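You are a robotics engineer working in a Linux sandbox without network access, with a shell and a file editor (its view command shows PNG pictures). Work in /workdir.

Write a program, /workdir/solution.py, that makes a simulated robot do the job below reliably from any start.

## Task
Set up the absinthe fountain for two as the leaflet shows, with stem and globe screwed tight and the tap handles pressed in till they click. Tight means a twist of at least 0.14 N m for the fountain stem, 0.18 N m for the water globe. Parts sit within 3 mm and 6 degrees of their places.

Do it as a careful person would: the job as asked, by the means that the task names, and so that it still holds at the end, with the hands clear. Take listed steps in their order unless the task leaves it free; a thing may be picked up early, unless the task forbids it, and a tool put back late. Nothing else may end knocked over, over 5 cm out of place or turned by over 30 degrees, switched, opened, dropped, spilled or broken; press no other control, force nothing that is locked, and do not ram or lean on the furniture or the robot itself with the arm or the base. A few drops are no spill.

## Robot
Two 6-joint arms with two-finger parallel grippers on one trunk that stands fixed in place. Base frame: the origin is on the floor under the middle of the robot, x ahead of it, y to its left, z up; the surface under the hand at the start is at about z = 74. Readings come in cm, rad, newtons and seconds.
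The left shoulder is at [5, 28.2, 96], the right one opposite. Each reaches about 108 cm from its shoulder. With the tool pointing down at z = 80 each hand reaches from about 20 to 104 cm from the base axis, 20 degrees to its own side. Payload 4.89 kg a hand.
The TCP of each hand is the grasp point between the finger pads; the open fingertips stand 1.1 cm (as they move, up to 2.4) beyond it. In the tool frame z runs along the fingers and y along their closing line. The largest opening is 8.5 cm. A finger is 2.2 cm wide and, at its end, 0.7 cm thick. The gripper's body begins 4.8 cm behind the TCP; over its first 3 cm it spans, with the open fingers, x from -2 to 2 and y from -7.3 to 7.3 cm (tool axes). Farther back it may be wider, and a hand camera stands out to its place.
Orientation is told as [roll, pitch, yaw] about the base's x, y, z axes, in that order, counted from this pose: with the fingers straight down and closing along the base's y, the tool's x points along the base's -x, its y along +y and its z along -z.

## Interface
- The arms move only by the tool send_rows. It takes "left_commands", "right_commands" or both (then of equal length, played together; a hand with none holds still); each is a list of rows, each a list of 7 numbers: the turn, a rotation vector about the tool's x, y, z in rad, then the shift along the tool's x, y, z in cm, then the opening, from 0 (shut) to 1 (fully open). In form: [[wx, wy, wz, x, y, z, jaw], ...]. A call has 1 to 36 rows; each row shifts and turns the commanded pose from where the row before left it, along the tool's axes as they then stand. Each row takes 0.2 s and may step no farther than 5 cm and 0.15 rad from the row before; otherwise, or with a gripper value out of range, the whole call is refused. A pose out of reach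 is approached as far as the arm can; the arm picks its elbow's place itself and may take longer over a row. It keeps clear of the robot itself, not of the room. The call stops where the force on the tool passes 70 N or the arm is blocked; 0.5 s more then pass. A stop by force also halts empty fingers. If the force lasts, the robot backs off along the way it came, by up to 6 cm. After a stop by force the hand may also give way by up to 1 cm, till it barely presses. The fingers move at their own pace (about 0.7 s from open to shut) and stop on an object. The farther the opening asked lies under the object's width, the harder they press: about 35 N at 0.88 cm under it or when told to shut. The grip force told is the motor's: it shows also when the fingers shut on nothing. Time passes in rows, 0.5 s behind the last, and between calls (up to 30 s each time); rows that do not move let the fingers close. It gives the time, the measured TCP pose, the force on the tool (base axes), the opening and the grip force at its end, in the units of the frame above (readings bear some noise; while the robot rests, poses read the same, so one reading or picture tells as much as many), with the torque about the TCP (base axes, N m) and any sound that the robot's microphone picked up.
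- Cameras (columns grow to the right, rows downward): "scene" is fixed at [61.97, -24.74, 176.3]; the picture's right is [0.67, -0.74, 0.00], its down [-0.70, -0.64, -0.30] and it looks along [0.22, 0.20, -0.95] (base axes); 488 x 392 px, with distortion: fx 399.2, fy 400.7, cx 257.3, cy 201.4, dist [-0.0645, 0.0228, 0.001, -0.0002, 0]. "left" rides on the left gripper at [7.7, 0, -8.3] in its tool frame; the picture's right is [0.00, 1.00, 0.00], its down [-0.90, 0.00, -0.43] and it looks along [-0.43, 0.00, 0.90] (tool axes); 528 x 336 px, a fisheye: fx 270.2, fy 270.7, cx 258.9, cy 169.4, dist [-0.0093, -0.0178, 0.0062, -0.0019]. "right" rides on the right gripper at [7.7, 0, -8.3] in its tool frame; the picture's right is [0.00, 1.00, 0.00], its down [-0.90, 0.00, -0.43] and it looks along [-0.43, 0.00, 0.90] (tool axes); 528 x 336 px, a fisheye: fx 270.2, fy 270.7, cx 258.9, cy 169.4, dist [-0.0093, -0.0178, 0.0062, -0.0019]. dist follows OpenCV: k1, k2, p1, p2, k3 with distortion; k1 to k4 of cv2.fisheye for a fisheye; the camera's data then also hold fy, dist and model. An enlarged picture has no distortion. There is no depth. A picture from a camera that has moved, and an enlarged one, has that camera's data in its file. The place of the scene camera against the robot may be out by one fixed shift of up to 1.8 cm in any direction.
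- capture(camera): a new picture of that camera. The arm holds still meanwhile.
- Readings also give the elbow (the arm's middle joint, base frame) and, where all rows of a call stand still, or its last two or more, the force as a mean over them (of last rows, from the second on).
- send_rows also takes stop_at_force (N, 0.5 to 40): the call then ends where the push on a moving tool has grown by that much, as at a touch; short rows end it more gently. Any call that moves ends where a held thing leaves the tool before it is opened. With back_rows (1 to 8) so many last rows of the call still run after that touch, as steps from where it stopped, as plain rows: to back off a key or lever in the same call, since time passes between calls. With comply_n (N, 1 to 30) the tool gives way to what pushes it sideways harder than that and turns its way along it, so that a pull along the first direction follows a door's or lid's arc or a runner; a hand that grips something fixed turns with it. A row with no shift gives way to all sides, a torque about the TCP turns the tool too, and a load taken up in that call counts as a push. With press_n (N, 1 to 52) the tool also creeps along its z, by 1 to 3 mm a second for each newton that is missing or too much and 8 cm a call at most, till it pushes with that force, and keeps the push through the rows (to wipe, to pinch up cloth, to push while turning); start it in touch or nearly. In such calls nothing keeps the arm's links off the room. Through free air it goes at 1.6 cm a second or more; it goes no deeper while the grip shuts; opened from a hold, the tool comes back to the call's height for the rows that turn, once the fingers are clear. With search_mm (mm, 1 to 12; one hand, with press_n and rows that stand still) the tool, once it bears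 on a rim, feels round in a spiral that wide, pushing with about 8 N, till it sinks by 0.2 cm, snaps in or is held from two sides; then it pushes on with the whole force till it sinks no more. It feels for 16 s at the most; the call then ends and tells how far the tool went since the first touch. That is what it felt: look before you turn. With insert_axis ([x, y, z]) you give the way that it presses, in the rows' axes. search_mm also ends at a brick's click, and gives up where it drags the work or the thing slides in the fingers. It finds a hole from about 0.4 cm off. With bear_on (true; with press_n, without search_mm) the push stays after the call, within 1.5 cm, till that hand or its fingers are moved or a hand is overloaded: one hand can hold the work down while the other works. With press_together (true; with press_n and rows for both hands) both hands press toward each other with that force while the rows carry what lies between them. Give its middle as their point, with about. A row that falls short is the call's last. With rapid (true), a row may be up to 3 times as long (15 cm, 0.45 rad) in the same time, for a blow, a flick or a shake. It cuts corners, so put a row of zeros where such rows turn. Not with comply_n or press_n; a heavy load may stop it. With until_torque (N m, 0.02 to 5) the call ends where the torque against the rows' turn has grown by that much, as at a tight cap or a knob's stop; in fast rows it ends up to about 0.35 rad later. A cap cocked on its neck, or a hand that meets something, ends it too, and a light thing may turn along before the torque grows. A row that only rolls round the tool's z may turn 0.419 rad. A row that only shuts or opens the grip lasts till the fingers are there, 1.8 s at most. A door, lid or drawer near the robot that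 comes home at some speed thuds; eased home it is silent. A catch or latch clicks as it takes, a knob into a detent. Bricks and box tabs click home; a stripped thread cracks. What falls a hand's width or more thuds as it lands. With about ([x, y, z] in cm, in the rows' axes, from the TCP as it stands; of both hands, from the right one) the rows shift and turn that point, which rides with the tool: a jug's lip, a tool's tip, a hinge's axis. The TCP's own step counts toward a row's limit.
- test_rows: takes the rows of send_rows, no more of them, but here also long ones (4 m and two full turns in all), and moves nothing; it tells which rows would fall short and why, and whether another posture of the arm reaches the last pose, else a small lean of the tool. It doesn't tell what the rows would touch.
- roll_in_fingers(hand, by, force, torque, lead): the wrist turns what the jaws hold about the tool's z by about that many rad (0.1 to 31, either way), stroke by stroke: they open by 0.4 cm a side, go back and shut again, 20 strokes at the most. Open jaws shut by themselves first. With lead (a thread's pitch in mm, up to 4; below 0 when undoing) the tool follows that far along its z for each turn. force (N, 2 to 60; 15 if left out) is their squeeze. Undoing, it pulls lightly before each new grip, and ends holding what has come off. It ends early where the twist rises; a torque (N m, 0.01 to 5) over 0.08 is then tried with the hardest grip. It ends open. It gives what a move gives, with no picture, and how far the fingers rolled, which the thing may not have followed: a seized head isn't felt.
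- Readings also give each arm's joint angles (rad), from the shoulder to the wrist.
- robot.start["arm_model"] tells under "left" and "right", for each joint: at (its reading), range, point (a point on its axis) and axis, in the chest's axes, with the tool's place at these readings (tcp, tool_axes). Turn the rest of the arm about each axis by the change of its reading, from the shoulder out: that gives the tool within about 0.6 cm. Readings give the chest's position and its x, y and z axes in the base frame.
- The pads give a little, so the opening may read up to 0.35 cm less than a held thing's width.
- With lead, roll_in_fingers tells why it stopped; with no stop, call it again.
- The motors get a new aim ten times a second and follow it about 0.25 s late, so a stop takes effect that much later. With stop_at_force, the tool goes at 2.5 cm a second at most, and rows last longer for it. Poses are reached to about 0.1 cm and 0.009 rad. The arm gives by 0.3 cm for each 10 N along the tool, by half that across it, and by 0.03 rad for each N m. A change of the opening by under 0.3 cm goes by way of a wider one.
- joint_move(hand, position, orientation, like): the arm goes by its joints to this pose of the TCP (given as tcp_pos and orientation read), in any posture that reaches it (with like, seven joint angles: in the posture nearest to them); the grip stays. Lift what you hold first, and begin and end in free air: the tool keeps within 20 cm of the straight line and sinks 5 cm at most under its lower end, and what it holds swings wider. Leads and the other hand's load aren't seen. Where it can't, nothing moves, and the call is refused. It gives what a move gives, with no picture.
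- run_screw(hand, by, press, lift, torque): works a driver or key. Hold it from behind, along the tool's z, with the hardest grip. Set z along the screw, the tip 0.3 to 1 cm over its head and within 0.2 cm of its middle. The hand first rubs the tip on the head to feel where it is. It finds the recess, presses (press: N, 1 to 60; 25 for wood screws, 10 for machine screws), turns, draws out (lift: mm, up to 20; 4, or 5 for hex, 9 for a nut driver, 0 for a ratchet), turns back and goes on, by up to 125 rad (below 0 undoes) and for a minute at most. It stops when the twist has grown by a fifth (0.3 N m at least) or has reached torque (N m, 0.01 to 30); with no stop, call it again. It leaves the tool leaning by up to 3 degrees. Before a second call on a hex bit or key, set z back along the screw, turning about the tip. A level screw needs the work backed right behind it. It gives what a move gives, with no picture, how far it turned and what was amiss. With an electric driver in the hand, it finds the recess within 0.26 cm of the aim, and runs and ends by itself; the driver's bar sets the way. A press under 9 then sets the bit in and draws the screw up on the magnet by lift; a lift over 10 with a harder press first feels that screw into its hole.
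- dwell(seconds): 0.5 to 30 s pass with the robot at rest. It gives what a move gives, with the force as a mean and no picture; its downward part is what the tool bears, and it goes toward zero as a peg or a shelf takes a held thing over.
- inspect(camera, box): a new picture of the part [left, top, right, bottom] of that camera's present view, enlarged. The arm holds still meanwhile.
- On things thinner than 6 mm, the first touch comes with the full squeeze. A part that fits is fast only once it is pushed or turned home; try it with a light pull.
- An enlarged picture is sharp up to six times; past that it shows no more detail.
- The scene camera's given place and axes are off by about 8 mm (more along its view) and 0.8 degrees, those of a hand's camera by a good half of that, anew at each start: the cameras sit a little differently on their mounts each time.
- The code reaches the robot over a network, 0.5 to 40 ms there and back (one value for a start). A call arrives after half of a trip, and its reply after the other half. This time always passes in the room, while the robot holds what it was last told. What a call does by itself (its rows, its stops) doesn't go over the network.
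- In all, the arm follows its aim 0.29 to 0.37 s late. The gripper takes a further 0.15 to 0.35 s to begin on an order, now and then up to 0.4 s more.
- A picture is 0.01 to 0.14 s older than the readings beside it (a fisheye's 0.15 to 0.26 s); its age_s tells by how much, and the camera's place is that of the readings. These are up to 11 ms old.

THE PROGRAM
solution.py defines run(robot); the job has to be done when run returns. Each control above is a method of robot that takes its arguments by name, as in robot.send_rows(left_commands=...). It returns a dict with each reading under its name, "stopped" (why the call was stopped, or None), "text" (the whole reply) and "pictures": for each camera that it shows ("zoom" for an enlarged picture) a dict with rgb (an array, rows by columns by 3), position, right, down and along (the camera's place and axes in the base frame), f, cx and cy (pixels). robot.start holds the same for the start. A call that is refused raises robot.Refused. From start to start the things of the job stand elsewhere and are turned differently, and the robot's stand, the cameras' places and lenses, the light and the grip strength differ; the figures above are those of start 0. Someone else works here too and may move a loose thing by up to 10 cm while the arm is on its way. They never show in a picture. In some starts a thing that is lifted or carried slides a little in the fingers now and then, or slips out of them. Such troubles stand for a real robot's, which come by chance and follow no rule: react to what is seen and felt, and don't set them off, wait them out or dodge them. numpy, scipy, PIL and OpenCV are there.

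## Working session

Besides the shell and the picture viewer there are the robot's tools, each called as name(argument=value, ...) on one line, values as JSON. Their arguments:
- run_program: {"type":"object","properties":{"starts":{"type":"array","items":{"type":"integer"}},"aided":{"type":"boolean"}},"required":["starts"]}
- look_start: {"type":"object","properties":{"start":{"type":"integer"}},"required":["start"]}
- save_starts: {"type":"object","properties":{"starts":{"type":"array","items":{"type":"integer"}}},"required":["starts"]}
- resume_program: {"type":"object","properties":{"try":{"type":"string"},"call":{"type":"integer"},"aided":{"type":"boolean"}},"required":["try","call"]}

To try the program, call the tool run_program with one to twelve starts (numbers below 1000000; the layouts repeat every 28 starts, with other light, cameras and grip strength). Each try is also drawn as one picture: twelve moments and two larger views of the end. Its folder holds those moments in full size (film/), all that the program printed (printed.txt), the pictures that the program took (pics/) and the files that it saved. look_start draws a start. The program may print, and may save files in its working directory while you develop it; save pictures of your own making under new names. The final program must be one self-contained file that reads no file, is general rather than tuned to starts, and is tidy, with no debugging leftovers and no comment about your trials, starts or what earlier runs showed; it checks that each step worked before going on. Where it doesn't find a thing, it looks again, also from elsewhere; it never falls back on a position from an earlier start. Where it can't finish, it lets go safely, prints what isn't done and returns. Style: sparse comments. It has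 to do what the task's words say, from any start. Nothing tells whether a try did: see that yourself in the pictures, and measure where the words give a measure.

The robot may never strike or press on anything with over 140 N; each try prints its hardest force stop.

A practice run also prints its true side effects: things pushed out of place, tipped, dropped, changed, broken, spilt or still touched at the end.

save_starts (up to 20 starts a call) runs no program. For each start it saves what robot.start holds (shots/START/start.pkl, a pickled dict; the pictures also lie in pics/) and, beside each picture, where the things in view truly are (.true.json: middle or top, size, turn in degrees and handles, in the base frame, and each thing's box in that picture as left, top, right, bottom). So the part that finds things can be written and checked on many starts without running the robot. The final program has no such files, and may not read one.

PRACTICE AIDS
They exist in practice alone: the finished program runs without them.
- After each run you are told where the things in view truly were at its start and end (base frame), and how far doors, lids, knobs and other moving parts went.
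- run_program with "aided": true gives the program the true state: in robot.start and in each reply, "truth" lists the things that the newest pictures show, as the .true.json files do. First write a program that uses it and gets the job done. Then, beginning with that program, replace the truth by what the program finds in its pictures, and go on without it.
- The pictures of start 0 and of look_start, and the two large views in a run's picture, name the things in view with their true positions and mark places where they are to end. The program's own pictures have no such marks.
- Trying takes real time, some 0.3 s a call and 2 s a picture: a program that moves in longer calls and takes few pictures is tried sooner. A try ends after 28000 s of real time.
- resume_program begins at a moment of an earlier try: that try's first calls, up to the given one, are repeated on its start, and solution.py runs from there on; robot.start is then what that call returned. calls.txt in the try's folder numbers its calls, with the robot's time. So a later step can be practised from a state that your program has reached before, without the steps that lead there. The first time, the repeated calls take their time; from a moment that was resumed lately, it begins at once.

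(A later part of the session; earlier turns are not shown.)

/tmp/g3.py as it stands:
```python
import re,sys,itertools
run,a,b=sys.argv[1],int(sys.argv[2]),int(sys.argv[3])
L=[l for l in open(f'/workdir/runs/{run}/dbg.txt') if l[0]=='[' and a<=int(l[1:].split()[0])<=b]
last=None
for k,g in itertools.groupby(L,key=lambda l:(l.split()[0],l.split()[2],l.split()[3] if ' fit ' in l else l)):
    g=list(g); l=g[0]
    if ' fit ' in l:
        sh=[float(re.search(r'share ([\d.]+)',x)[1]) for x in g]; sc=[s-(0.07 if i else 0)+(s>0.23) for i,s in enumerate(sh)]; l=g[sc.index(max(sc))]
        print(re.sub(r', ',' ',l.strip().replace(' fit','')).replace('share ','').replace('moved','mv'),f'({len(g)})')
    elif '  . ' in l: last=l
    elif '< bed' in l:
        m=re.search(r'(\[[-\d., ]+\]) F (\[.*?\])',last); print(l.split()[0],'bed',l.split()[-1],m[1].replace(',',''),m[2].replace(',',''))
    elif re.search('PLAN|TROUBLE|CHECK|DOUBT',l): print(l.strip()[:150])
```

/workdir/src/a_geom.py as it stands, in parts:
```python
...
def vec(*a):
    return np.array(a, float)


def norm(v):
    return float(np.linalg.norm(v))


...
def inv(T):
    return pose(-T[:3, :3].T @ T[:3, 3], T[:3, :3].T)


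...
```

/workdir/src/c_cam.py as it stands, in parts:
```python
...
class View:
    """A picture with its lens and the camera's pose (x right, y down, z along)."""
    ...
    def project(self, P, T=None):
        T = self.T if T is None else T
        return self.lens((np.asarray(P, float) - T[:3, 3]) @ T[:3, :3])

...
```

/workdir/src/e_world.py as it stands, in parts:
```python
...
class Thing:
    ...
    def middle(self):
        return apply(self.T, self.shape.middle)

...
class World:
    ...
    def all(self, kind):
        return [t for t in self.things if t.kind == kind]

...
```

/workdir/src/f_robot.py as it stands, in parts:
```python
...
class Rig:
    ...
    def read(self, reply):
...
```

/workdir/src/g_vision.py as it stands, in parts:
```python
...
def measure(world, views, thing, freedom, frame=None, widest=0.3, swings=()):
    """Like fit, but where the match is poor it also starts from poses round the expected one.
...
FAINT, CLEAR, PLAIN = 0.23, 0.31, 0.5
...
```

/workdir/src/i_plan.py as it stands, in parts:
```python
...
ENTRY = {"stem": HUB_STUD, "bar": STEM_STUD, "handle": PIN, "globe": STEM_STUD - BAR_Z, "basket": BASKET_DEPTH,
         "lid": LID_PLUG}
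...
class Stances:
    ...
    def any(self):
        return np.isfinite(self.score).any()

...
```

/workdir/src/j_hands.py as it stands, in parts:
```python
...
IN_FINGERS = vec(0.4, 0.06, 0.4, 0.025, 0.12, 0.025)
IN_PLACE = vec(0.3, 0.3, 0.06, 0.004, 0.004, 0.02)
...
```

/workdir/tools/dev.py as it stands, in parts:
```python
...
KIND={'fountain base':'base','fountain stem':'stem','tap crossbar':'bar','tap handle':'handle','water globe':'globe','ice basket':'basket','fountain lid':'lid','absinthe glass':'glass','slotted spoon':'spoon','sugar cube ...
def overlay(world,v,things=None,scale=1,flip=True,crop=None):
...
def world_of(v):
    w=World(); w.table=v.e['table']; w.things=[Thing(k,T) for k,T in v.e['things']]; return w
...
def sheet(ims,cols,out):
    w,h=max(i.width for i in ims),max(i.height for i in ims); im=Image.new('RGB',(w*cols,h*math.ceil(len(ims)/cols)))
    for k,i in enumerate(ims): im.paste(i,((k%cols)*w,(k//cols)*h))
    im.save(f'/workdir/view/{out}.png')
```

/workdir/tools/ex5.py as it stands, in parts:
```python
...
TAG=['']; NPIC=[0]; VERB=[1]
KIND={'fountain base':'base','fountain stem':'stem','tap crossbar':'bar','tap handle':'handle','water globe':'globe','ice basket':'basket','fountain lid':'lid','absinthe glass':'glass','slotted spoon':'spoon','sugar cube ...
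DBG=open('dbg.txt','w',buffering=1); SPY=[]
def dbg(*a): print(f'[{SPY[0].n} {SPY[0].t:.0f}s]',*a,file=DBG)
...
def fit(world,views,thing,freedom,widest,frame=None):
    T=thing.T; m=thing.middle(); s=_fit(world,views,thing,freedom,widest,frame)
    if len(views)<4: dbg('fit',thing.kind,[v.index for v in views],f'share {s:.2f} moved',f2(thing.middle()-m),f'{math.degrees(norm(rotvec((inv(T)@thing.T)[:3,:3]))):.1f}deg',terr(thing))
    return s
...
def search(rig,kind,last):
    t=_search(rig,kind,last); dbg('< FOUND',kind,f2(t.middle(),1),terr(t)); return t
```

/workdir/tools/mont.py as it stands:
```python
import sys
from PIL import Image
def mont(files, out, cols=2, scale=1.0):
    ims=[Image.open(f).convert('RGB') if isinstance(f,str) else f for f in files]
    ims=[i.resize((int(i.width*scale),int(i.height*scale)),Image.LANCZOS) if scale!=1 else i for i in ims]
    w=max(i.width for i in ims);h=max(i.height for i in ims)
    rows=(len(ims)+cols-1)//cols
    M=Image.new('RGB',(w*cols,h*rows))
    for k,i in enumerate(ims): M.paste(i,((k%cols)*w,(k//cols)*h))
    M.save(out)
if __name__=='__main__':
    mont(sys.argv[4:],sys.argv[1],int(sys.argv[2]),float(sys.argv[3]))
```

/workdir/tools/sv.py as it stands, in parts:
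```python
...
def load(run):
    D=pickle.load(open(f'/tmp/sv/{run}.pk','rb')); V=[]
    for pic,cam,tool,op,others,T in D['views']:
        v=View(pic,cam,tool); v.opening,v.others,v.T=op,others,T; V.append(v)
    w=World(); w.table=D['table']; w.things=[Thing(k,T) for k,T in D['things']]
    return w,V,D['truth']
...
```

View /workdir/view/s14.png

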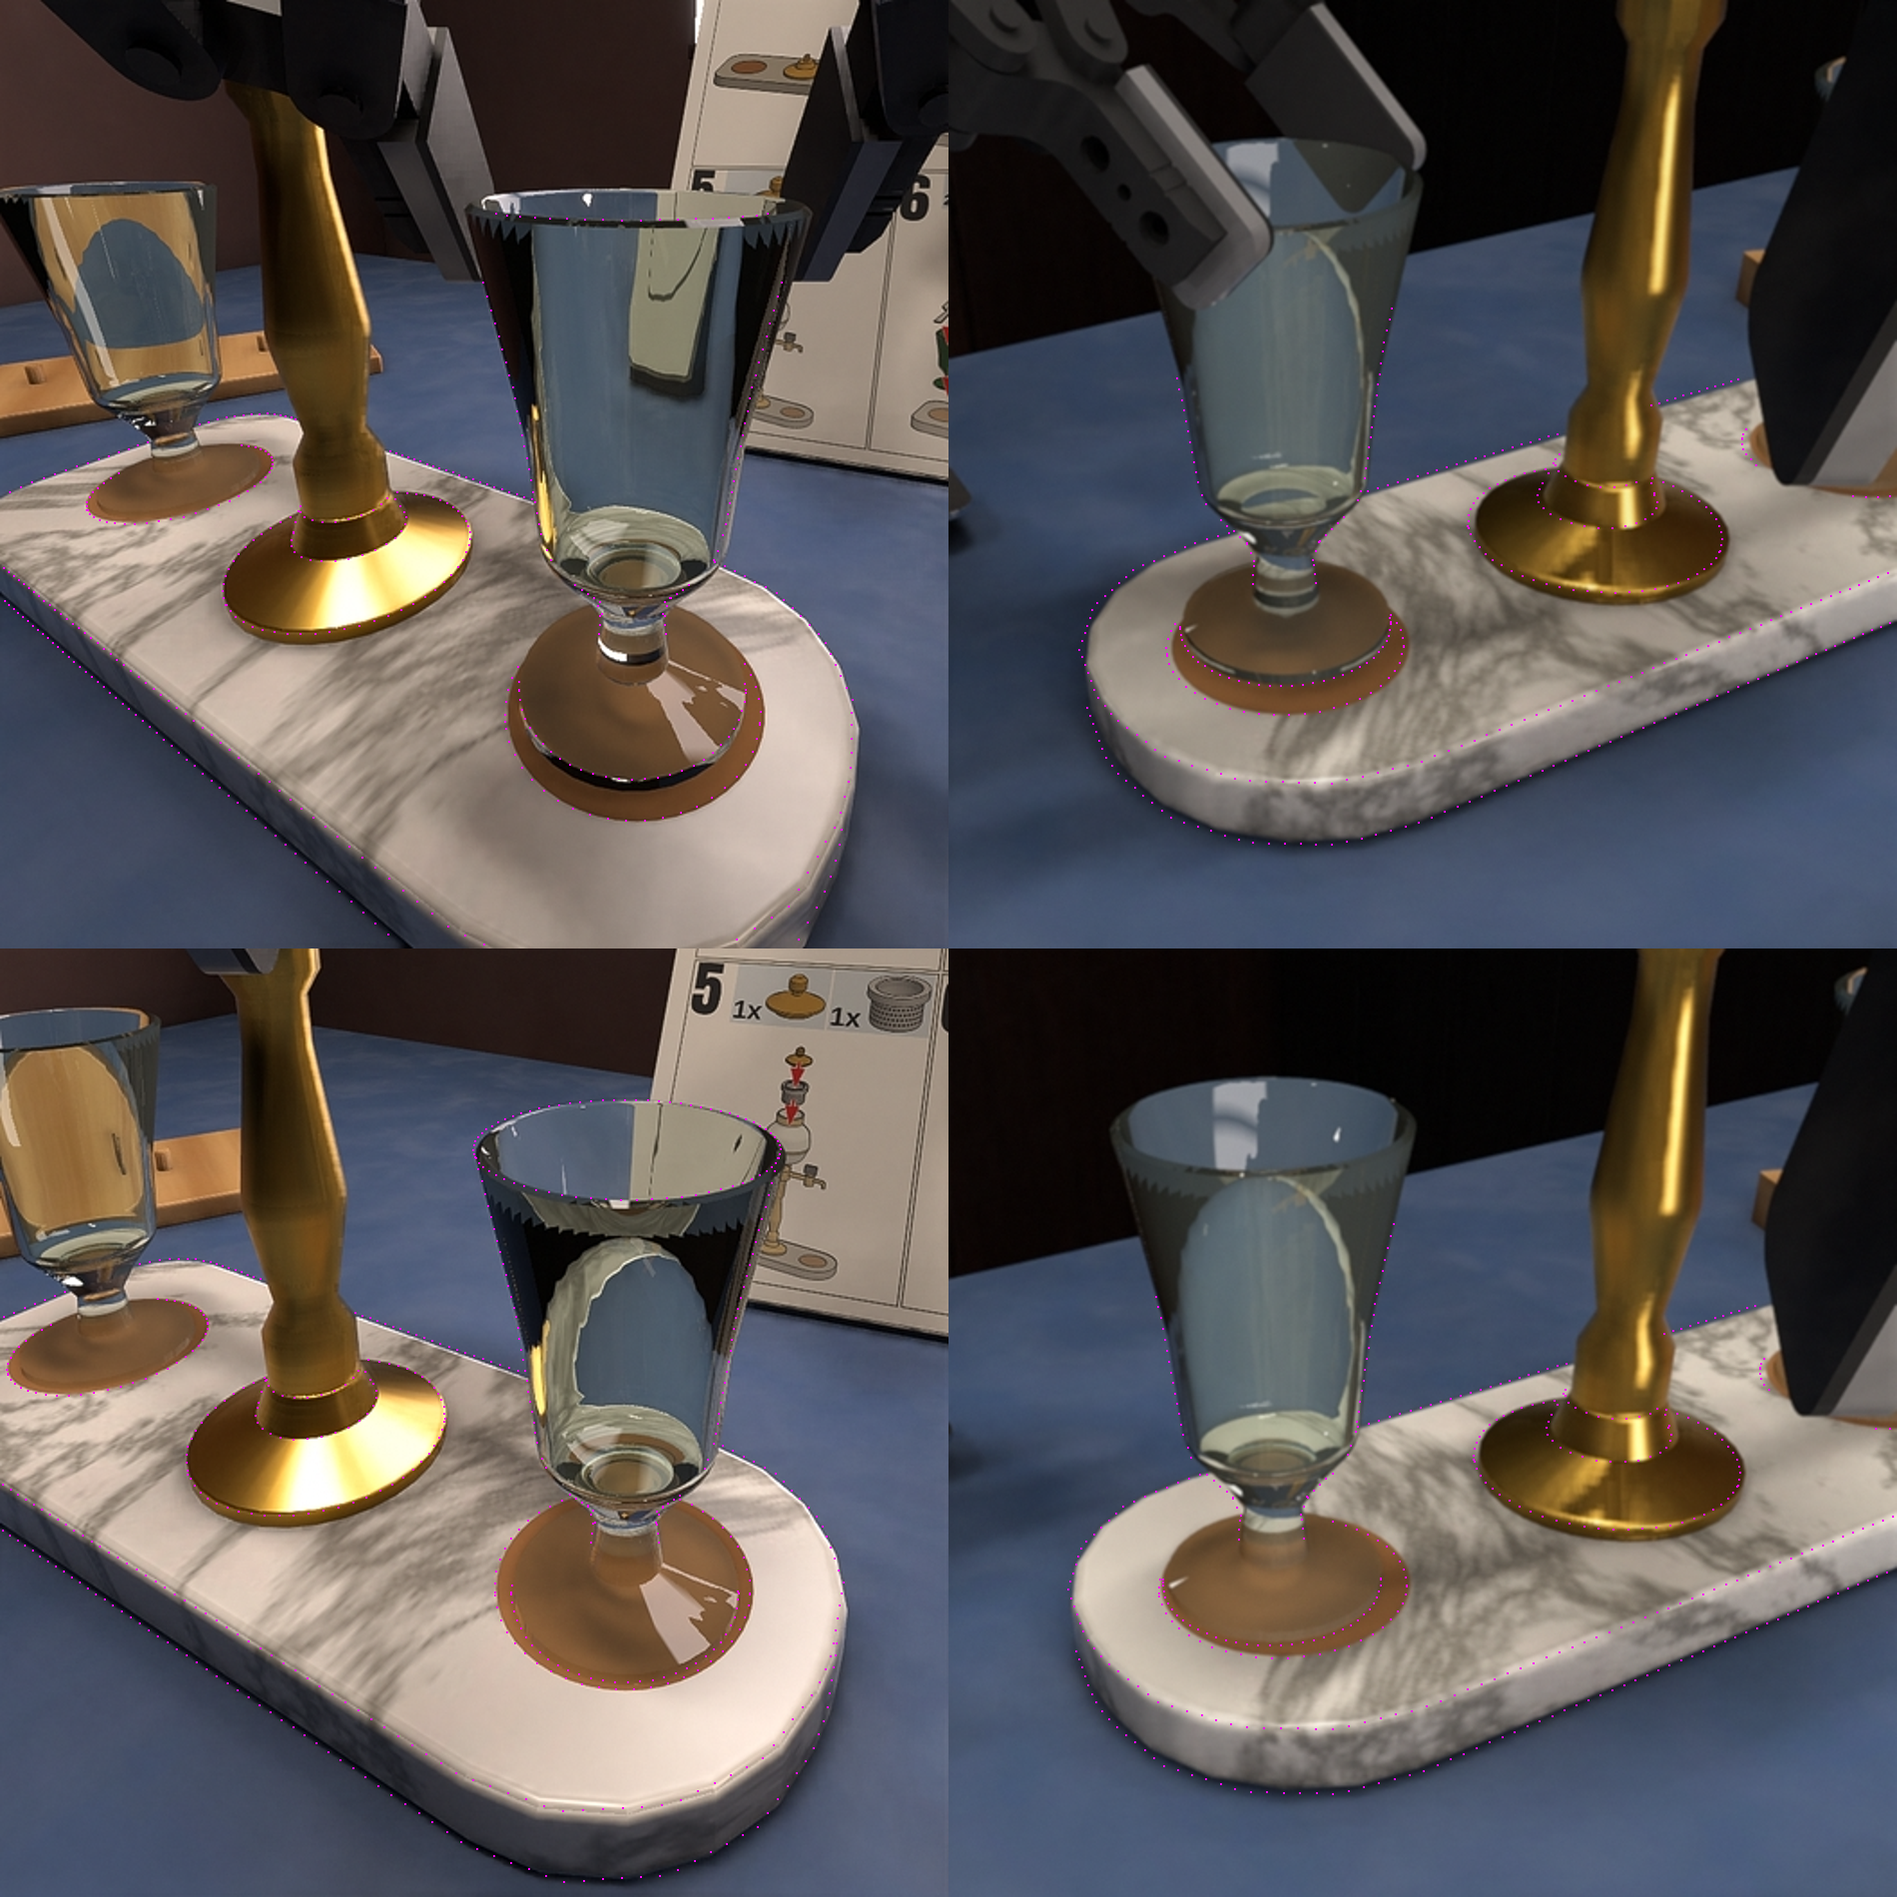

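```bash
cd /workdir; export OMP_NUM_THREADS=1; cat > /tmp/rel.py <<'E'
exec(open('/workdir/tools/dev.py').read())
import re
SUP={'glass':'base','spoon':'glass','sugar':'spoon','stem':'base','bar':'stem','handle':'bar','globe':'bar'}
def events(run):
    ev={}; tag=None
    for l in open(f'/workdir/runs/{run}/dbg.txt'):
        m=re.search(r'\] > (\w+)',l)
        if m: tag=m[1]
        m=re.search(r'fit (\w+) \[(\d+), (\d+)\]',l)
        if m and tag in('check','measure_load'):
            e=ev.setdefault((int(m[2]),int(m[3])),[tag]); 
            if m[1] not in e: e.append(m[1])
    return {k:e for k,e in ev.items() if len(e)==3}
def stream(run,ev):
    with open(f'/workdir/runs/{run}/log.pk','rb') as f:
        prev=None; i=-1
        while True:
            try: e=pickle.load(f); i+=1
            except EOFError: return
            if (i-1,i) in ev: yield (i-1,i),ev[i-1,i],prev,e
            prev=e
def mk(e):
    v=View(e['pic'],e['cam'],e['tool']); v.opening,v.others,v.T,v.e=e['opening'],e['others'],e['T'],e; return v
def truth(vs,t):
    c=[u for v in vs[::-1] for u in v.e['truth'] if KIND.get(u['name'])==t.kind]
    return min(c,key=lambda u:norm(u['centre']-t.middle())) if c else None
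def setup(tag,k1,k2,a,b):
    kind,sk=(k2,k1) if tag=='check' else (k1,k2)
    vs=[mk(a),mk(b)]; w=world_of(vs[1])
    if tag=='check':
        t=min(w.all(kind),key=lambda t:sum(norm(v.project(t.middle())-v.size/2) for v in vs)); frame=None
        fr=vec(0.3, 0.3, 0.3, 0.03, 0.03, 0.15) if kind in ENTRY else vec(0.3, 0.3, 0.05, 0.01, 0.01, 0.15)
    else:
        t,v=min(((t,v) for t in w.all(kind) for v in vs),key=lambda tv:norm(tv[0].middle()-tv[1].tool[:3,3])); frame=v.tool; fr=IN_FINGERS
    s=min(w.all(sk),key=lambda s:norm(s.middle()-t.middle()))
    return vs,w,t,s,fr,frame
def register(world,views,support,F=vec(.15,.15,.15,1e-4,1e-4,1e-4)):
    T=support.T; out=[]
    for view in views:
        if fit(world,[view],support,F,0.1)>FAINT:
            view.T=T@inv(support.T)@view.T
        out.append(norm(support.T[:3,3]-T[:3,3])); support.T=T
    return out
if __name__=='__main__':
  R=collections.defaultdict(list)
  for run in sys.argv[1:]:
    ev=events(run)
    for idx,(tag,k1,k2),a,b in stream(run,ev):
        if (k2 if tag=='check' else k1) not in ('glass','spoon','sugar'): continue
        row=[]
        for reg in (0,1):
            vs,w,t,s,fr,frame=setup(tag,k1,k2,a,b)
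            if norm(vs[0].T[:3,3]-t.middle())>50 and norm(vs[1].T[:3,3]-t.middle())>50: break
            measure(w,vs,s,IN_PLACE,widest=0.2)
            d=register(w,vs,s) if reg else 0
            sh=measure(w,vs,t,fr,frame,widest=0.25)
            ut,us=truth(vs,t),truth(vs,s)
            if ut is None or us is None: break
            row.append(((t.middle()-ut['centre'])-(s.middle()-us['centre'])))
        if len(row)==2: R[t.kind,tag].append(np.r_[row[0],row[1],d]); 
    print(run,flush=True)
  for k,v in R.items():
    v=np.array(v); print(k,len(v),'rms plain',np.sqrt((v[:,:3]**2).mean(0)),'max',np.hypot(*v[:,:2].T).max().round(2),'reg',np.sqrt((v[:,3:6]**2).mean(0)),np.hypot(*v[:,3:5].T).max().round(2),'shift',v[:,6:].mean().round(3),v[:,6:].max().round(2))
E
(timeout 550 python /tmp/rel.py 016_start14 016_start9 016_start15 > /tmp/o1 2>&1 &  timeout 550 python /tmp/rel.py 016_start16 016_start13 016_start18 > /tmp/o2 2>&1; wait); cat /tmp/o1 /tmp/o2
```

```text
016_start14
016_start9
016_start15
('glass', 'measure_load') 16 rms plain [0.078 0.123 0.163] max 0.24 reg [0.062 0.08  0.173] 0.17 shift 0.068 0.16
('glass', 'check') 10 rms plain [0.07  0.102 0.061] max 0.19 reg [0.06  0.069 0.064] 0.13 shift 0.059 0.15
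('spoon', 'measure_load') 16 rms plain [0.12  0.088 0.114] max 0.46 reg [0.124 0.078 0.106] 0.47 shift 0.053 0.11
('spoon', 'check') 11 rms plain [0.045 0.1   0.083] max 0.19 reg [0.041 0.077 0.088] 0.15 shift 0.055 0.14
('sugar', 'measure_load') 18 rms plain [0.259 0.064 0.155] max 1.07 reg [0.059 0.084 0.129] 0.2 shift 0.059 0.15
('sugar', 'check') 11 rms plain [0.039 0.095 0.048] max 0.27 reg [0.039 0.097 0.047] 0.27 shift 0.051 0.19
016_start16
016_start13
016_start18
('glass', 'measure_load') 16 rms plain [0.061 0.057 0.107] max 0.14 reg [0.044 0.057 0.113] 0.12 shift 0.055 0.15
('glass', 'check') 10 rms plain [0.05  0.05  0.032] max 0.11 reg [0.055 0.045 0.034] 0.09 shift 0.049 0.1
('spoon', 'measure_load') 12 rms plain [0.159 0.041 0.077] max 0.35 reg [0.154 0.044 0.071] 0.35 shift 0.049 0.14
('spoon', 'check') 6 rms plain [0.16  0.022 0.075] max 0.33 reg [0.131 0.024 0.069] 0.28 shift 0.046 0.11
('sugar', 'measure_load') 14 rms plain [0.163 0.057 0.131] max 0.54 reg [0.179 0.056 0.126] 0.55 shift 0.043 0.11
('sugar', 'check') 8 rms plain [0.059 0.052 0.02 ] max 0.11 reg [0.048 0.06  0.027] 0.15 shift 0.039 0.2
```

```bash
cd /workdir; export OMP_NUM_THREADS=1; sed -i 's/^        if len(row)==2: R\[t.kind,tag\].append(np.r_\[row\[0\],row\[1\],d\]); /        if len(row)==2:\n            R[t.kind,tag].append(np.r_[row[0],row[1],d])\n            if max(norm(r[:2]) for r in row)>0.17: print(run,idx,tag,t.kind,row[0].round(2),row[1].round(2),round(sh,2),[round(norm(v.T[:3,3]-t.middle())) for v in vs],"yaw",round(math.degrees(yaw_of(t.T))))/' /tmp/rel.py; (timeout 550 python /tmp/rel.py 016_start14 016_start9 016_start15 > /tmp/o1 2>&1 &  timeout 550 python /tmp/rel.py 016_start16 016_start13 016_start18 > /tmp/o2 2>&1; wait); grep -h "yaw" /tmp/o1 /tmp/o2
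```

```text
016_start14 (132, 133) measure_load glass [-0.01 -0.2   0.18] [ 0.04 -0.12  0.18] 0.55 [12, 30] yaw -106
016_start14 (136, 137) check glass [-0.06 -0.17  0.04] [-0.03 -0.12  0.05] 0.53 [19, 31] yaw -107
016_start14 (143, 144) measure_load glass [ 0.03 -0.17  0.15] [-0.01 -0.09  0.16] 0.52 [13, 30] yaw -61
016_start14 (145, 146) measure_load glass [ 0.04 -0.21  0.18] [-0.04 -0.09  0.2 ] 0.5 [13, 31] yaw -61
016_start14 (147, 148) check glass [ 0.08 -0.17  0.03] [ 0.05 -0.11  0.06] 0.53 [20, 31] yaw -64
016_start14 (158, 159) measure_load glass [-0.06 -0.18  0.2 ] [-0.06 -0.16  0.21] 0.55 [13, 30] yaw -60
016_start14 (180, 181) measure_load spoon [-0.02 -0.18 -0.14] [-0.01  0.02 -0.04] 0.44 [15, 42] yaw 89
016_start14 (184, 185) check spoon [-0.02  0.18 -0.03] [-0.03  0.15 -0.02] 0.67 [21, 43] yaw 91
016_start14 (195, 196) check spoon [-0.06  0.18 -0.07] [-0.06  0.09 -0.09] 0.7 [21, 33] yaw 89
016_start14 (285, 286) measure_load spoon [-0.04  0.14 -0.04] [-0.04  0.18 -0.03] 0.54 [14, 32] yaw 90
016_start14 (296, 297) measure_load sugar [-1.07 -0.01  0.32] [-0.03  0.08  0.08] 0.46 [13, 33] yaw 0
016_start9 (166, 167) measure_load sugar [0.16 0.01 0.14] [-0.01 -0.2   0.21] 0.41 [14, 32] yaw 6
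016_start9 (170, 171) check sugar [-0.01 -0.27  0.07] [-0.04 -0.27  0.06] 0.47 [19, 33] yaw 6
016_start15 (133, 134) measure_load glass [ 0.22 -0.09  0.04] [ 0.12 -0.02  0.13] 0.59 [39, 14] yaw -30
016_start15 (144, 145) measure_load spoon [-0.46 -0.03 -0.04] [-0.47 -0.02 -0.07] 0.35 [33, 15] yaw 179
016_start16 (234, 235) measure_load spoon [-0.25 -0.03 -0.01] [-0.27 -0.04 -0.01] 0.52 [18, 43] yaw 1
016_start16 (236, 237) measure_load spoon [-0.35 -0.02 -0.05] [-0.35 -0.03 -0.07] 0.52 [18, 43] yaw 0
016_start16 (238, 239) check spoon [-0.33  0.04 -0.07] [-0.27  0.04 -0.06] 0.64 [24, 43] yaw 0
016_start13 (185, 186) measure_load sugar [ 0.2  -0.04 -0.02] [ 0.2  -0.03 -0.01] 0.51 [31, 12] yaw 84
016_start13 (198, 199) measure_load sugar [ 0.53 -0.07  0.07] [ 0.55 -0.07  0.07] 0.49 [12, 32] yaw -5
016_start18 (148, 149) measure_load spoon [-0.21 -0.   -0.08] [-0.11  0.   -0.14] 0.55 [32, 16] yaw 178
016_start18 (150, 151) measure_load spoon [-0.18 -0.03 -0.02] [-0.17 -0.03 -0.01] 0.49 [32, 16] yaw 178
016_start18 (170, 171) measure_load sugar [ 0.11 -0.07  0.17] [ 0.26 -0.1   0.16] 0.52 [31, 14] yaw 87
```

```bash
cd /workdir; export OMP_NUM_THREADS=1; cat > tools/score.py <<'E'
"""score.py RUN_startN ...: the last logged truth against the leaflet."""
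import pickle,sys,math,numpy as np
def wrap(a,p): return (a+p/2)%p-p/2
def report(T):
    by=lambda n:[u for u in T if u['name']==n]
    b=by('fountain base')[0]; c=np.array(b['centre']); y0=b['yaw']
    R=np.array([[math.cos(math.radians(y0)),math.sin(math.radians(y0)),0],[-math.sin(math.radians(y0)),math.cos(math.radians(y0)),0],[0,0,1]])
    out=[]
    for name,x,y,z,yaw,per in (('fountain stem',0,0,87.15,0,0),('tap crossbar',0,0,94.2,0,180),('tap handle',6.4,0,95.58,0,180),('water globe',0,0,102.05,0,0),('ice basket',0,0,107.7,0,0),('fountain lid',0,0,111.05,0,0),('absinthe glass',9.7,0,81.12,0,0),('slotted spoon',9.7,-2.65,86.52,-90,360),('sugar cube',9.7,0,87.42,0,90)):
        for u in sorted(by(name),key=lambda u:(R@(u['centre']-c))[0]):
            p=R@(np.array(u['centre'])-c); p[2]=u['centre'][2]; d=p-(math.copysign(x,p[0]),y,z)
            a=wrap(u['yaw']-y0-yaw,per) if per else 0
            out.append(f"{name.split()[-1][:6]:6} {d[0]:5.2f} {d[1]:5.2f} {d[2]:5.2f} |{np.linalg.norm(d):4.2f}{'!' if np.linalg.norm(d)>0.25 else ' '} {a:3.0f} {u['tilt']:.0f}")
    return out
if __name__=='__main__':
    cols=[]
    for run in sys.argv[1:]:
        E=[]
        with open(f'/workdir/runs/{run}/log.pk','rb') as f:
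            while True:
                try: E.append(pickle.load(f)['truth'])
                except EOFError: break
        T=[]
        for t in E[::-1][:40]:
            for u in t:
                if not any(v['name']==u['name'] and np.linalg.norm(np.subtract(v['centre'],u['centre']))<3 for v in T) and sum(v['name']==u['name'] for v in T)<(2 if u['name'] in('tap handle','absinthe glass','slotted spoon','sugar cube') else 1): T.append(u)
        cols.append([run.ljust(36)]+report(T))
    for k in range(0,len(cols),4):
        for row in zip(*cols[k:k+4]): print('   '.join(r.ljust(36) for r in row))
E
python tools/score.py 016_start{9,13,14,15,16,18} 014_start{3,5,7} 013_start{0,4,10,17}
```

```text
016_start9                             016_start13                            016_start14                            016_start15                         
stem    0.00  0.00  0.05 |0.05    0 0   stem    0.00  0.00  0.05 |0.05    0 0   stem    0.00  0.00  0.05 |0.05    0 0   stem    0.00  0.00  0.05 |0.05    0 0
crossb  0.00  0.00 -0.10 |0.10   -1 0   crossb  0.11 -0.09 -0.10 |0.17    0 0   crossb -0.10 -0.00 -0.10 |0.14    1 0   crossb  0.00 -0.10 -0.10 |0.14    2 0
handle -0.02  0.06 -0.08 |0.10    1 0   handle  0.08 -0.05 -0.08 |0.12   -1 0   handle -0.10 -0.11 -0.08 |0.17    0 0   handle  0.00 -0.21 -0.08 |0.23   -1 0
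handle  0.02 -0.06 -0.08 |0.10   -3 0   handle  0.03 -0.04 -0.08 |0.09    1 0   handle -0.10  0.01 -0.08 |0.13    2 0   handle -0.00  0.11 -0.08 |0.14    2 0
globe   0.00  0.00 -0.05 |0.05    0 0   globe   0.00  0.00 -0.05 |0.05    0 0   globe   0.00  0.00 -0.05 |0.05    0 0   globe   0.00  0.00 -0.05 |0.05    0 0
basket -0.10  0.01  0.00 |0.10    0 0   basket -0.01  0.10  0.00 |0.10    0 0   basket -0.10  0.10  0.00 |0.14    0 0   basket  0.10 -0.10  0.00 |0.14    0 0
lid    -0.20  0.02 -0.15 |0.25    0 0   lid    -0.01  0.10 -0.15 |0.18    0 0   lid    -0.10  0.10 -0.15 |0.21    0 0   lid     0.20 -0.10 -0.15 |0.27!   0 0
glass  -0.04 -0.05 -0.02 |0.07    0 0   glass   0.17 -0.03 -0.02 |0.17    0 0   glass   0.10 -0.17 -0.02 |0.20    0 0   glass   0.00 -0.17 -0.02 |0.17    0 0
glass   0.05  0.15 -0.02 |0.16    0 0   glass   0.05 -0.15 -0.02 |0.16    0 0   glass   0.00 -0.13 -0.02 |0.13    0 0   glass   0.00 -0.03 -0.02 |0.04    0 0
spoon   0.11 -0.23 -0.02 |0.25!   1 0   spoon   0.19  0.01 -0.02 |0.20    0 0   spoon   0.05 -0.12 -0.02 |0.13    1 0   spoon   0.05 -0.22 -0.02 |0.23    0 0
spoon   0.11 -0.01 -0.02 |0.11    0 0   spoon   0.08 -0.11 -0.02 |0.13    0 0   spoon  -0.05  0.02 -0.02 |0.06    0 0   spoon   0.05 -0.08 -0.02 |0.10    0 0
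cube   -0.05 -0.15 -0.02 |0.16    0 0   cube    0.25  0.18 -0.02 |0.31!  -2 0   cube   -0.10 -0.07 -0.02 |0.12   -1 0   cube    0.10 -0.07 -0.02 |0.12    1 0
cube   -0.06  0.06 -0.02 |0.09    0 0   cube    0.04 -0.05 -0.02 |0.07   -2 0   cube   -0.20  0.07 -0.02 |0.21   -1 0   cube    0.00 -0.03 -0.02 |0.04    1 0
016_start16                            016_start18                            014_start3                             014_start5                          
stem    0.00  0.00  0.05 |0.05    0 0   stem    0.00  0.00  0.05 |0.05    0 0   stem    0.00  0.00  0.05 |0.05    0 0   stem    0.00  0.00  0.05 |0.05    0 0
crossb  0.10  0.00 -0.10 |0.14    2 0   crossb  0.00  0.00 -0.10 |0.10    2 0   crossb  0.00  0.00 -0.10 |0.10    0 0   crossb -0.11  0.09 -0.10 |0.17    1 0
handle  0.10 -0.20 -0.08 |0.24    1 0   handle -0.00 -0.14 -0.08 |0.16    0 0   handle -0.03 -0.04 -0.08 |0.09    1 0   handle -0.05  0.01 -0.08 |0.10    3 0
handle  0.10  0.20 -0.08 |0.24    2 0   handle -0.00  0.24 -0.08 |0.25    1 0   handle  0.03  0.04 -0.08 |0.09    1 0   handle -0.07  0.17 -0.08 |0.20    1 0
globe   0.00  0.00 -0.05 |0.05    0 0   globe   0.00  0.00 -0.05 |0.05    0 0   globe   0.00  0.00 -0.05 |0.05    0 0   globe   0.00  0.00 -0.05 |0.05    0 0
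basket  0.10  0.00  0.00 |0.10    0 0   basket  0.01 -0.10  0.00 |0.10    0 0   basket -0.11 -0.09  0.00 |0.14    0 0   basket -0.11  0.09  0.00 |0.14    0 0
lid     0.20 -0.10 -0.15 |0.27!   0 0   lid     0.11 -0.09 -0.15 |0.21    0 0   lid    -0.11 -0.09 -0.15 |0.21    0 0   lid    -0.11  0.09 -0.15 |0.21    0 0
glass   0.10  0.10 -0.02 |0.14    0 0   glass  -0.01 -0.11 -0.02 |0.11    0 0   glass  -0.03  0.05 -0.02 |0.06    0 0   glass   0.04 -0.08 -0.02 |0.09    0 0
glass   0.00  0.10 -0.02 |0.10    0 0   glass   0.01  0.01 -0.02 |0.03    0 0   glass  -0.08 -0.14 -0.02 |0.16    0 0   glass  -0.01 -0.12 -0.02 |0.12    0 0
spoon  -0.00 -0.05 -0.02 |0.05    0 0   spoon   0.04 -0.26 -0.02 |0.26!   1 0   spoon  -0.06  0.09 -0.02 |0.11    0 0   spoon  -0.04 -0.06 -0.02 |0.07   -1 0
spoon   0.00 -0.25 -0.02 |0.25!   0 0   spoon   0.14  0.16 -0.02 |0.22    0 0   spoon  -0.11 -0.20 -0.02 |0.23   -1 0   spoon  -0.09 -0.10 -0.02 |0.14    0 0
cube   -0.00 -0.10 -0.02 |0.10   -2 0   cube   -0.00 -0.21 -0.02 |0.21    0 0   cube   -0.13  0.06 -0.02 |0.15   -2 0   cube   -0.06 -0.09 -0.02 |0.11   -1 0
cube    0.00 -0.10 -0.02 |0.10   -2 0   cube   -0.09  0.10 -0.02 |0.14    1 0   cube   -0.08 -0.14 -0.02 |0.16    0 0   cube   -0.11 -0.13 -0.02 |0.17    3 0
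014_start7                             013_start0                             013_start4                             013_start10                         
stem    0.00  0.00  0.05 |0.05    0 0   stem    0.00  0.00  0.05 |0.05    0 0   stem    0.00  0.00  0.05 |0.05    0 0   stem    0.00  0.00  0.05 |0.05    0 0
crossb  0.00  0.00 -0.10 |0.10    0 0   crossb  0.10 -0.00 -0.10 |0.14   -2 0   crossb -0.10 -0.00 -0.10 |0.14   -1 0   crossb -0.10  0.00 -0.10 |0.14    0 0
handle  0.00  0.00 -0.08 |0.08    0 0   handle  0.10  0.20 -0.08 |0.24    0 0   handle -0.10  0.10 -0.08 |0.16   -1 0   handle -0.10  0.00 -0.08 |0.13    1 0
handle  0.00  0.10 -0.08 |0.13    0 0   handle  0.10 -0.20 -0.08 |0.24   -2 0   handle -0.10 -0.10 -0.08 |0.16    0 0   handle -0.10 -0.10 -0.08 |0.16    1 0
globe   0.00  0.00 -0.05 |0.05    0 0   globe   0.00  0.00 -0.05 |0.05    0 0   globe   0.00  0.00 -0.05 |0.05    0 0   globe   0.00  0.00 -0.05 |0.05    0 0
basket  0.00  0.10  0.00 |0.10    0 0   basket -0.10 -0.10  0.00 |0.14    0 0   basket -0.10  0.10  0.00 |0.14    0 0   basket  0.10 -0.00  0.00 |0.10    0 0
lid     0.00  0.10 -0.15 |0.18    0 0   lid    -0.10  0.00 -0.15 |0.18    0 0   lid    -0.10  0.10 -0.15 |0.21    0 0   lid     0.20 -0.00 -0.15 |0.25    0 0
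glass   0.00  0.00 -0.02 |0.02    0 0   glass   0.00  0.00 -0.02 |0.02    0 0   glass  -0.00 -0.00 -0.02 |0.02    0 0   glass   0.00  0.00 -0.02 |0.02    0 0
glass   0.00  0.10 -0.02 |0.10    0 0   glass   0.20 -0.00 -0.02 |0.20    0 0   glass  -0.00 -0.10 -0.02 |0.10    0 0   glass   0.00 -0.00 -0.02 |0.02    0 0
spoon   0.00 -0.05 -0.02 |0.05    1 0   spoon   0.00  0.05 -0.02 |0.05    0 0   spoon  -0.10 -0.05 -0.02 |0.11    0 0   spoon   0.00 -0.05 -0.02 |0.05    0 0
spoon   0.00 -0.05 -0.02 |0.05    0 0   spoon   0.20  0.05 -0.02 |0.21    0 0   spoon  -0.00 -0.05 -0.02 |0.05    0 0   spoon   0.00  0.05 -0.02 |0.05    0 0
cube    0.10  0.00 -0.02 |0.10    0 0   cube    0.00  0.20 -0.02 |0.20    1 0   cube   -0.10 -0.00 -0.02 |0.10    0 0   cube    0.10  0.00 -0.02 |0.10   -1 0
cube    0.10 -0.20 -0.02 |0.22    1 0   cube    0.10 -0.00 -0.02 |0.10    0 0   cube   -0.00 -0.10 -0.02 |0.10   -1 0   cube    0.00 -0.00 -0.02 |0.02    1 0
013_start17                         
stem    0.00  0.00  0.05 |0.05    0 0
crossb  0.00  0.00 -0.10 |0.10   -2 0
handle  0.00  0.20 -0.08 |0.22    0 0
handle  0.00 -0.10 -0.08 |0.13   -1 0
globe   0.00  0.00 -0.05 |0.05    0 0
basket  0.00  0.00  0.00 |0.00    0 0
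lid     0.00  0.10 -0.15 |0.18    0 0
glass   0.10  0.00 -0.02 |0.10    0 0
glass   0.00 -0.00 -0.02 |0.02    0 0
spoon   0.00 -0.05 -0.02 |0.05    0 0
spoon   0.10  0.05 -0.02 |0.11    0 0
cube   -0.10  0.20 -0.02 |0.22    0 0
cube    0.00  0.10 -0.02 |0.10    0 0
```

```bash
cd /workdir; export OMP_NUM_THREADS=1; sed -i 's/94.2,0,180/94.1,0,180/; s/95.58/95.5/; s/111.05/110.9/; s/87.15/87.2/; s/102.05/102.0/; s/81.12/81.1/; s/86.52/86.5/; s/87.42/87.4/' tools/score.py; python /tmp/g3.py 016_start16 800 829 | cut -c1-140; cat > /tmp/t1.py <<'E'
exec(open('/tmp/rel.py').read().split("if __name__")[0])
run='016_start16'; ev=events(run); ims=[]
for idx,(tag,k1,k2),a,b in stream(run,{k:v for k,v in ev.items() if k in((236,237),(238,239))}):
    vs,w,t,s,fr,frame=setup(tag,k1,k2,a,b)
    measure(w,vs,s,IN_PLACE,widest=0.2); measure(w,vs,t,fr,frame,widest=.25)
    print(t.middle(),truth(vs,t),s.middle(),truth(vs,s),[v.T[:3,3] for v in vs])
    ims+=[overlay(w,v,[s,t],scale=1.8) for v in vs]
sheet(ims,2,'s14')
E
timeout 200 python /tmp/t1.py
```

```text
[802 1874s] base [231 232] 0.64 mv [-0.01 -0.0 -0.0] 0.0deg err [0.01 -0.04 -0.0] yaw 0 tilt 0.0/0 (1)
[802 1874s] PLAN spoon left pitch 38  hold 1 True at [75.1, -21.1, 75.2] wall 2545 cpu 217
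[804 1882s] spoon [233] 0.63 mv [-0.1 0.27 0.01] 0.3deg err [-0.13 0.18 -0.08] yaw -0 tilt 0.0/0 (1)
[811 1901s] spoon [234 235] 0.52 mv [0.02 0.07 0.09] 1.5deg err [-0.17 -0.01 0.01] yaw 0 tilt 1.4/0 (1)
[811 1901s] glass [234 235] 0.53 mv [0.04 0.09 -0.0] 0.2deg err [0.1 0.01 0.03] yaw 0 tilt 0.3/0 (1)
[818 1908s] spoon [236 237] 0.53 mv [-0.0 0.0 -0.01] 0.2deg err [-0.21 -0.02 -0.01] yaw 0 tilt 0.2/1 (1)
[818 1908s] glass [236 237] 0.52 mv [-0.01 -0.02 0.01] 0.1deg err [0.09 -0.0 0.04] yaw 0 tilt 0.4/0 (1)
[824 bed 0.155 [86.02 18.14 88.56] [-0.1 -0.3 -0.1]
[828 1922s] glass [238 239] 0.51 mv [-0.02 -0.02 -0.02] 0.1deg err [0.07 -0.02 0.02] yaw 0 tilt 0.4/0 (1)
[828 1922s] spoon [238 239] 0.61 mv [-0.03 0.02 0.03] 0.2deg err [-0.26 0.02 -0.05] yaw 0 tilt 0.1/0 (1)
[828 1922s] < CHECK spoon seen True done True miss [-0.01, 0.03, 0.05] [0.0, -0.1, 0.2]
[93.046 18.176 86.989] {'name': 'slotted spoon', 'centre': [93.3, 18.2, 87.0], 'size': [13.9, 3.4, 0.2], 'yaw': 0.0, 'tilt': 1, 'foot_top_z': [86.7, 87.2]} [90.392 18.099 81.143] {'name': 'absinthe glass', 'centre': [90.3, 18.1, 81.1], 'size': [5.8, 5.8, 10.6], 'yaw': -109.0, 'tilt': 0, 'foot_top_z': [75.8, 86.4]} [array([75.477, 18.526, 90.687]), array([ 72.601, -16.439, 103.035])]
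[93.04  18.117 86.453] {'name': 'slotted spoon', 'centre': [93.3, 18.1, 86.5], 'size': [13.9, 3.4, 0.2], 'yaw': 0.0, 'tilt': 0, 'foot_top_z': [86.4, 86.6]} [90.367 18.08  81.123] {'name': 'absinthe glass', 'centre': [90.3, 18.1, 81.1], 'size': [5.8, 5.8, 10.6], 'yaw': -109.0, 'tilt': 0, 'foot_top_z': [75.8, 86.4]} [array([71.224, 18.496, 95.856]), array([ 72.601, -16.439, 103.035])]
```

View /workdir/view/s14.png

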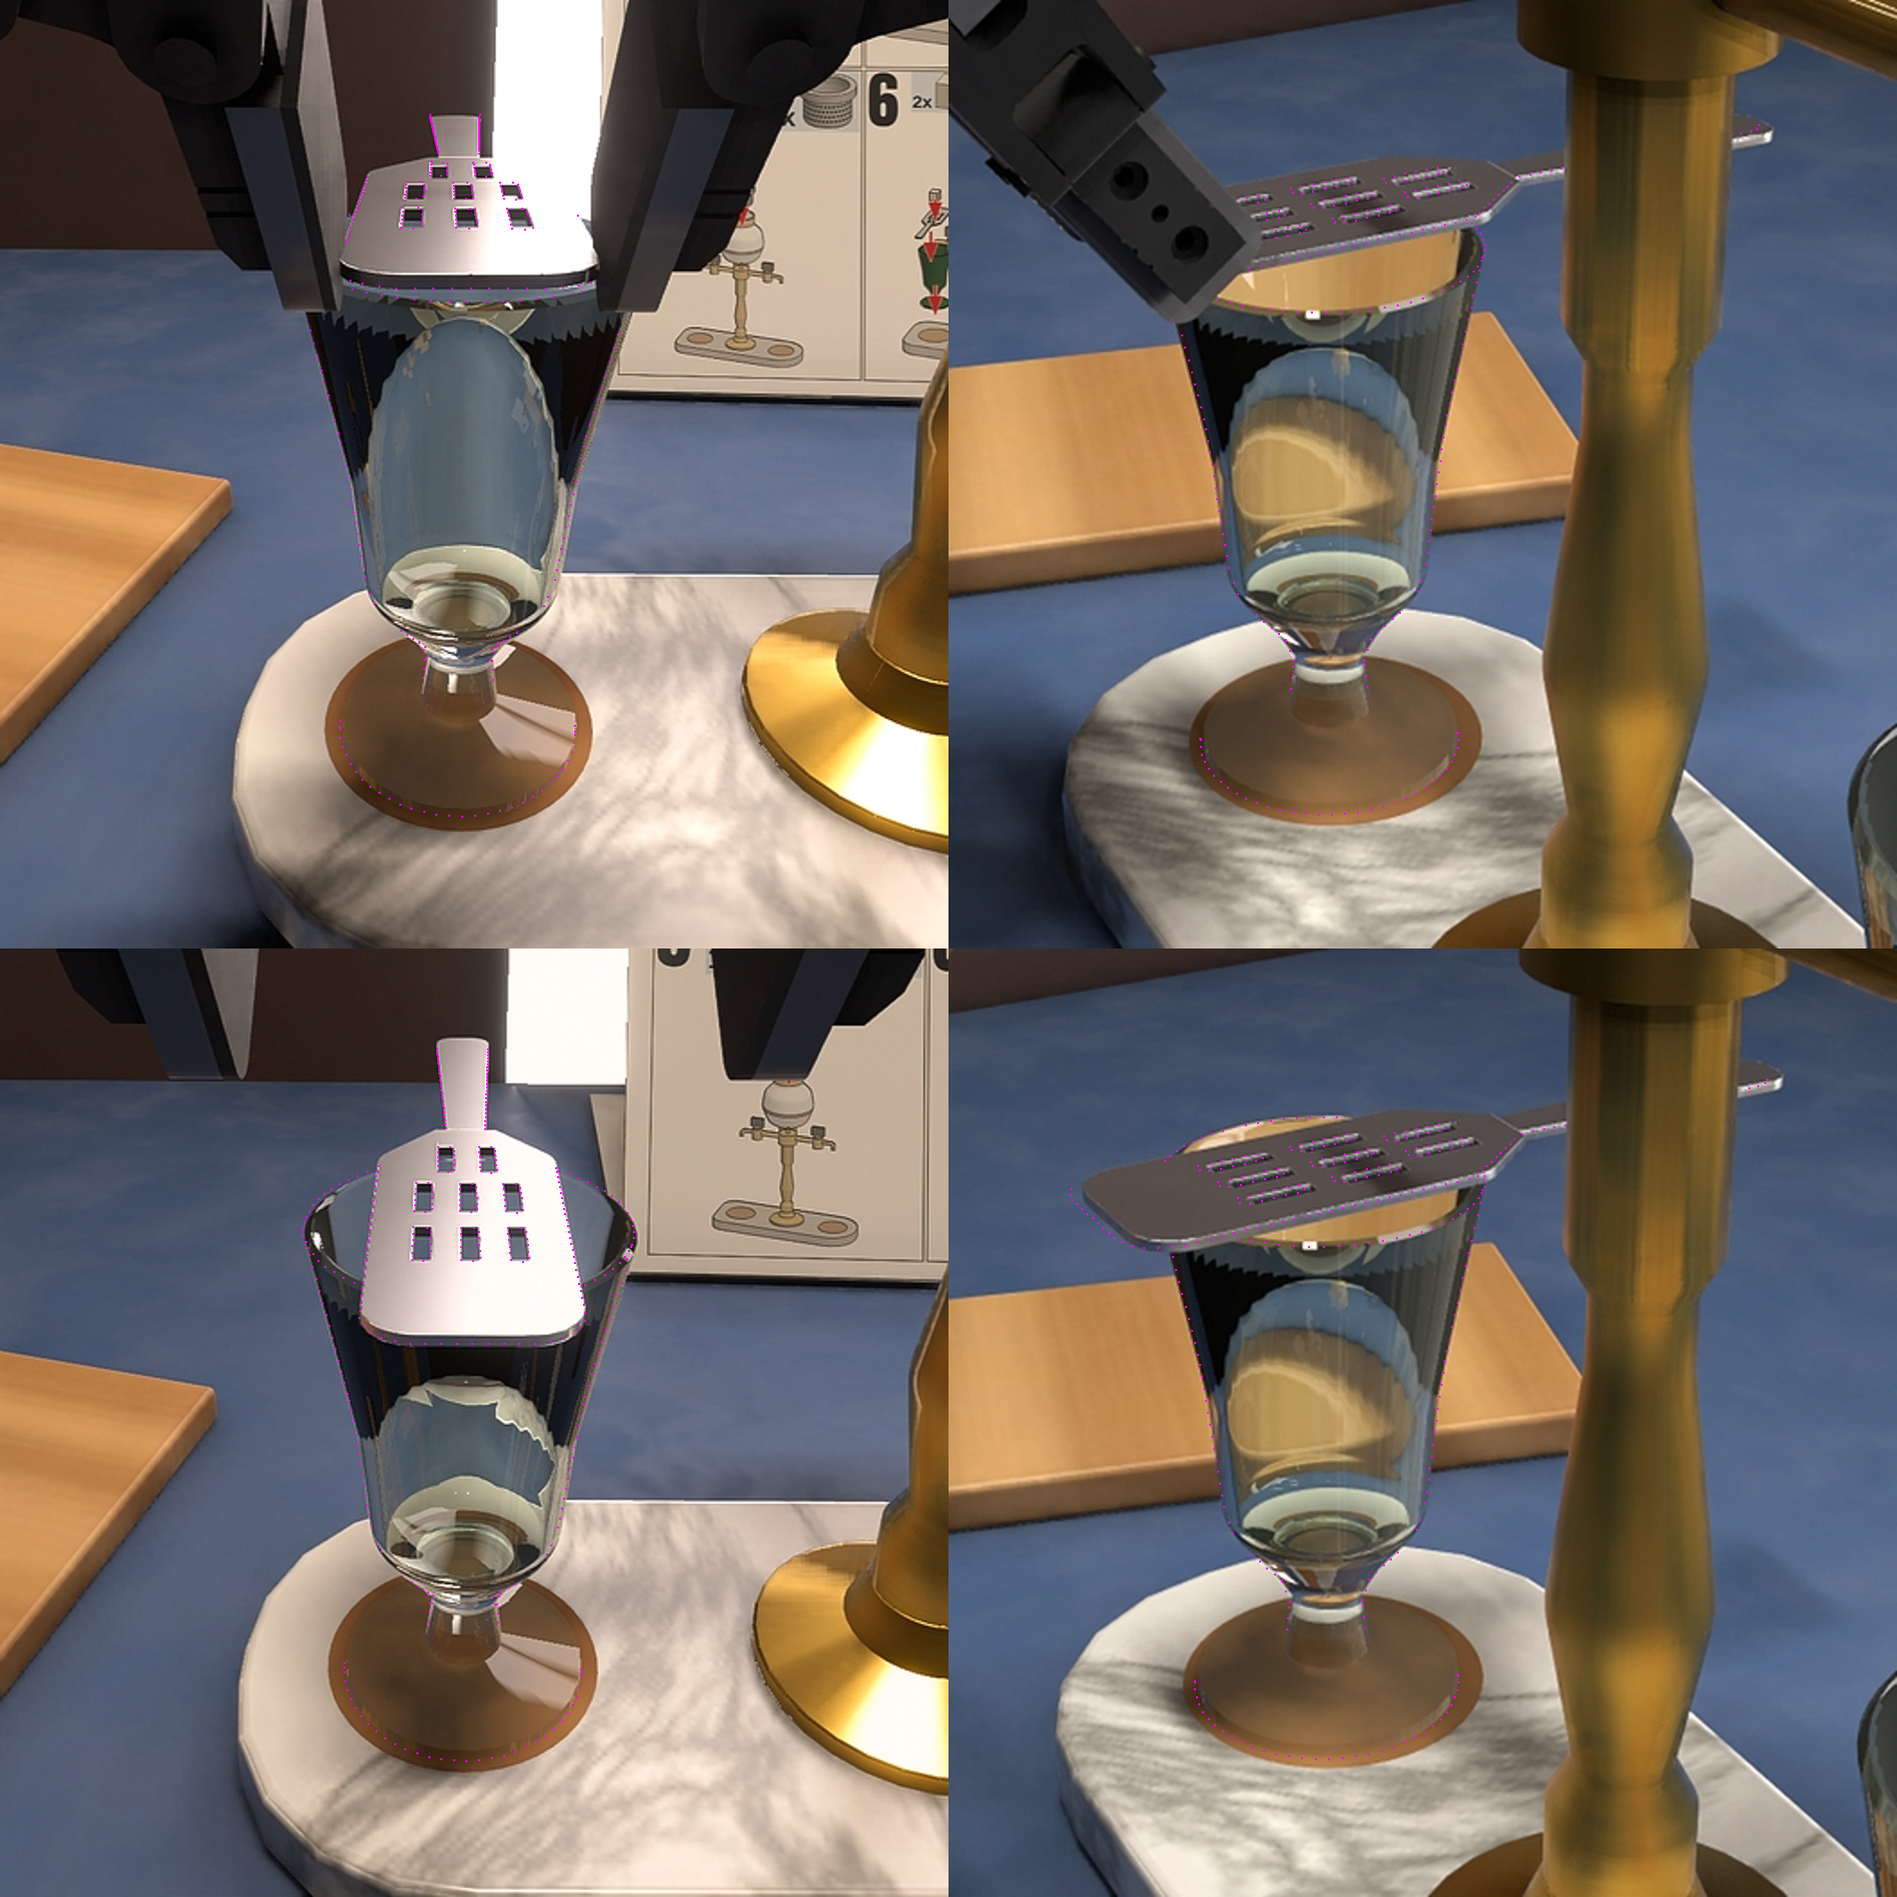

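```bash
cd /workdir; for r in 016_start{9,13,14,15,16,18} 014_start{3,5,7} 013_start{0,4,10,17}; do echo "$r: $(grep -E 'CHECK (bar|handle|globe)|> mend|> review' runs/$r/dbg.txt | sed -E 's/.*CHECK (bar) seen (\w+) done (.).*\[.*, .*, (.*)\]$/B\3\4/; s/.*CHECK handle.* done (.).*/h\1/; s/.*CHECK globe.* done (.).*/g\1/; s/.*mend/M/; s/.*review/R/' | tr '\n' ' ')"; done
```

```text
016_start9: BT-1.1 hT hT BT-2.0 gT R BT-1.6 hT hT gT 
016_start13: BT-0.0 hT hT BT0.0 gT R BT-0.2 hT hT gT 
016_start14: BT-0.1 hT hT BT-0.0 gT R BT-0.5 hT hT gT 
016_start15: BT-0.4 hT hT BT0.7 gT R BT0.9 hT hT gT 
016_start16: BT-0.7 hT hT BT1.4 gT R BT1.3 hT hT gT 
016_start18: BT-0.3 hT hT BT0.2 gT R BT0.5 hT hT gT 
014_start3: BT0.1 hT hT BT-0.1 gT R BT0.3 hT hT gT 
014_start5: BT-0.9 hT hT BF-2.1 M BT0.2 BT-0.0 gT R BT-0.3 hT hT gT 
014_start7: BT0.3 hT hT BT-0.2 gT R BT-0.1 hT hT gT 
013_start0: BT-0.1 hT hT BT-1.6 gT R BT-1.6 hT hT gT 
013_start4: BT0.3 hT hT BT-0.2 gT R BT-0.6 hF hT gT hT 
013_start10: BT-0.9 hT BF-2.4 M BT-0.1 hT BT-0.3 gT R BT-0.2 hT hT gT 
013_start17: BT-0.5 hT hT BF-1.8 M BT-1.8 gT R BT-2.0 hT hT gT 
```

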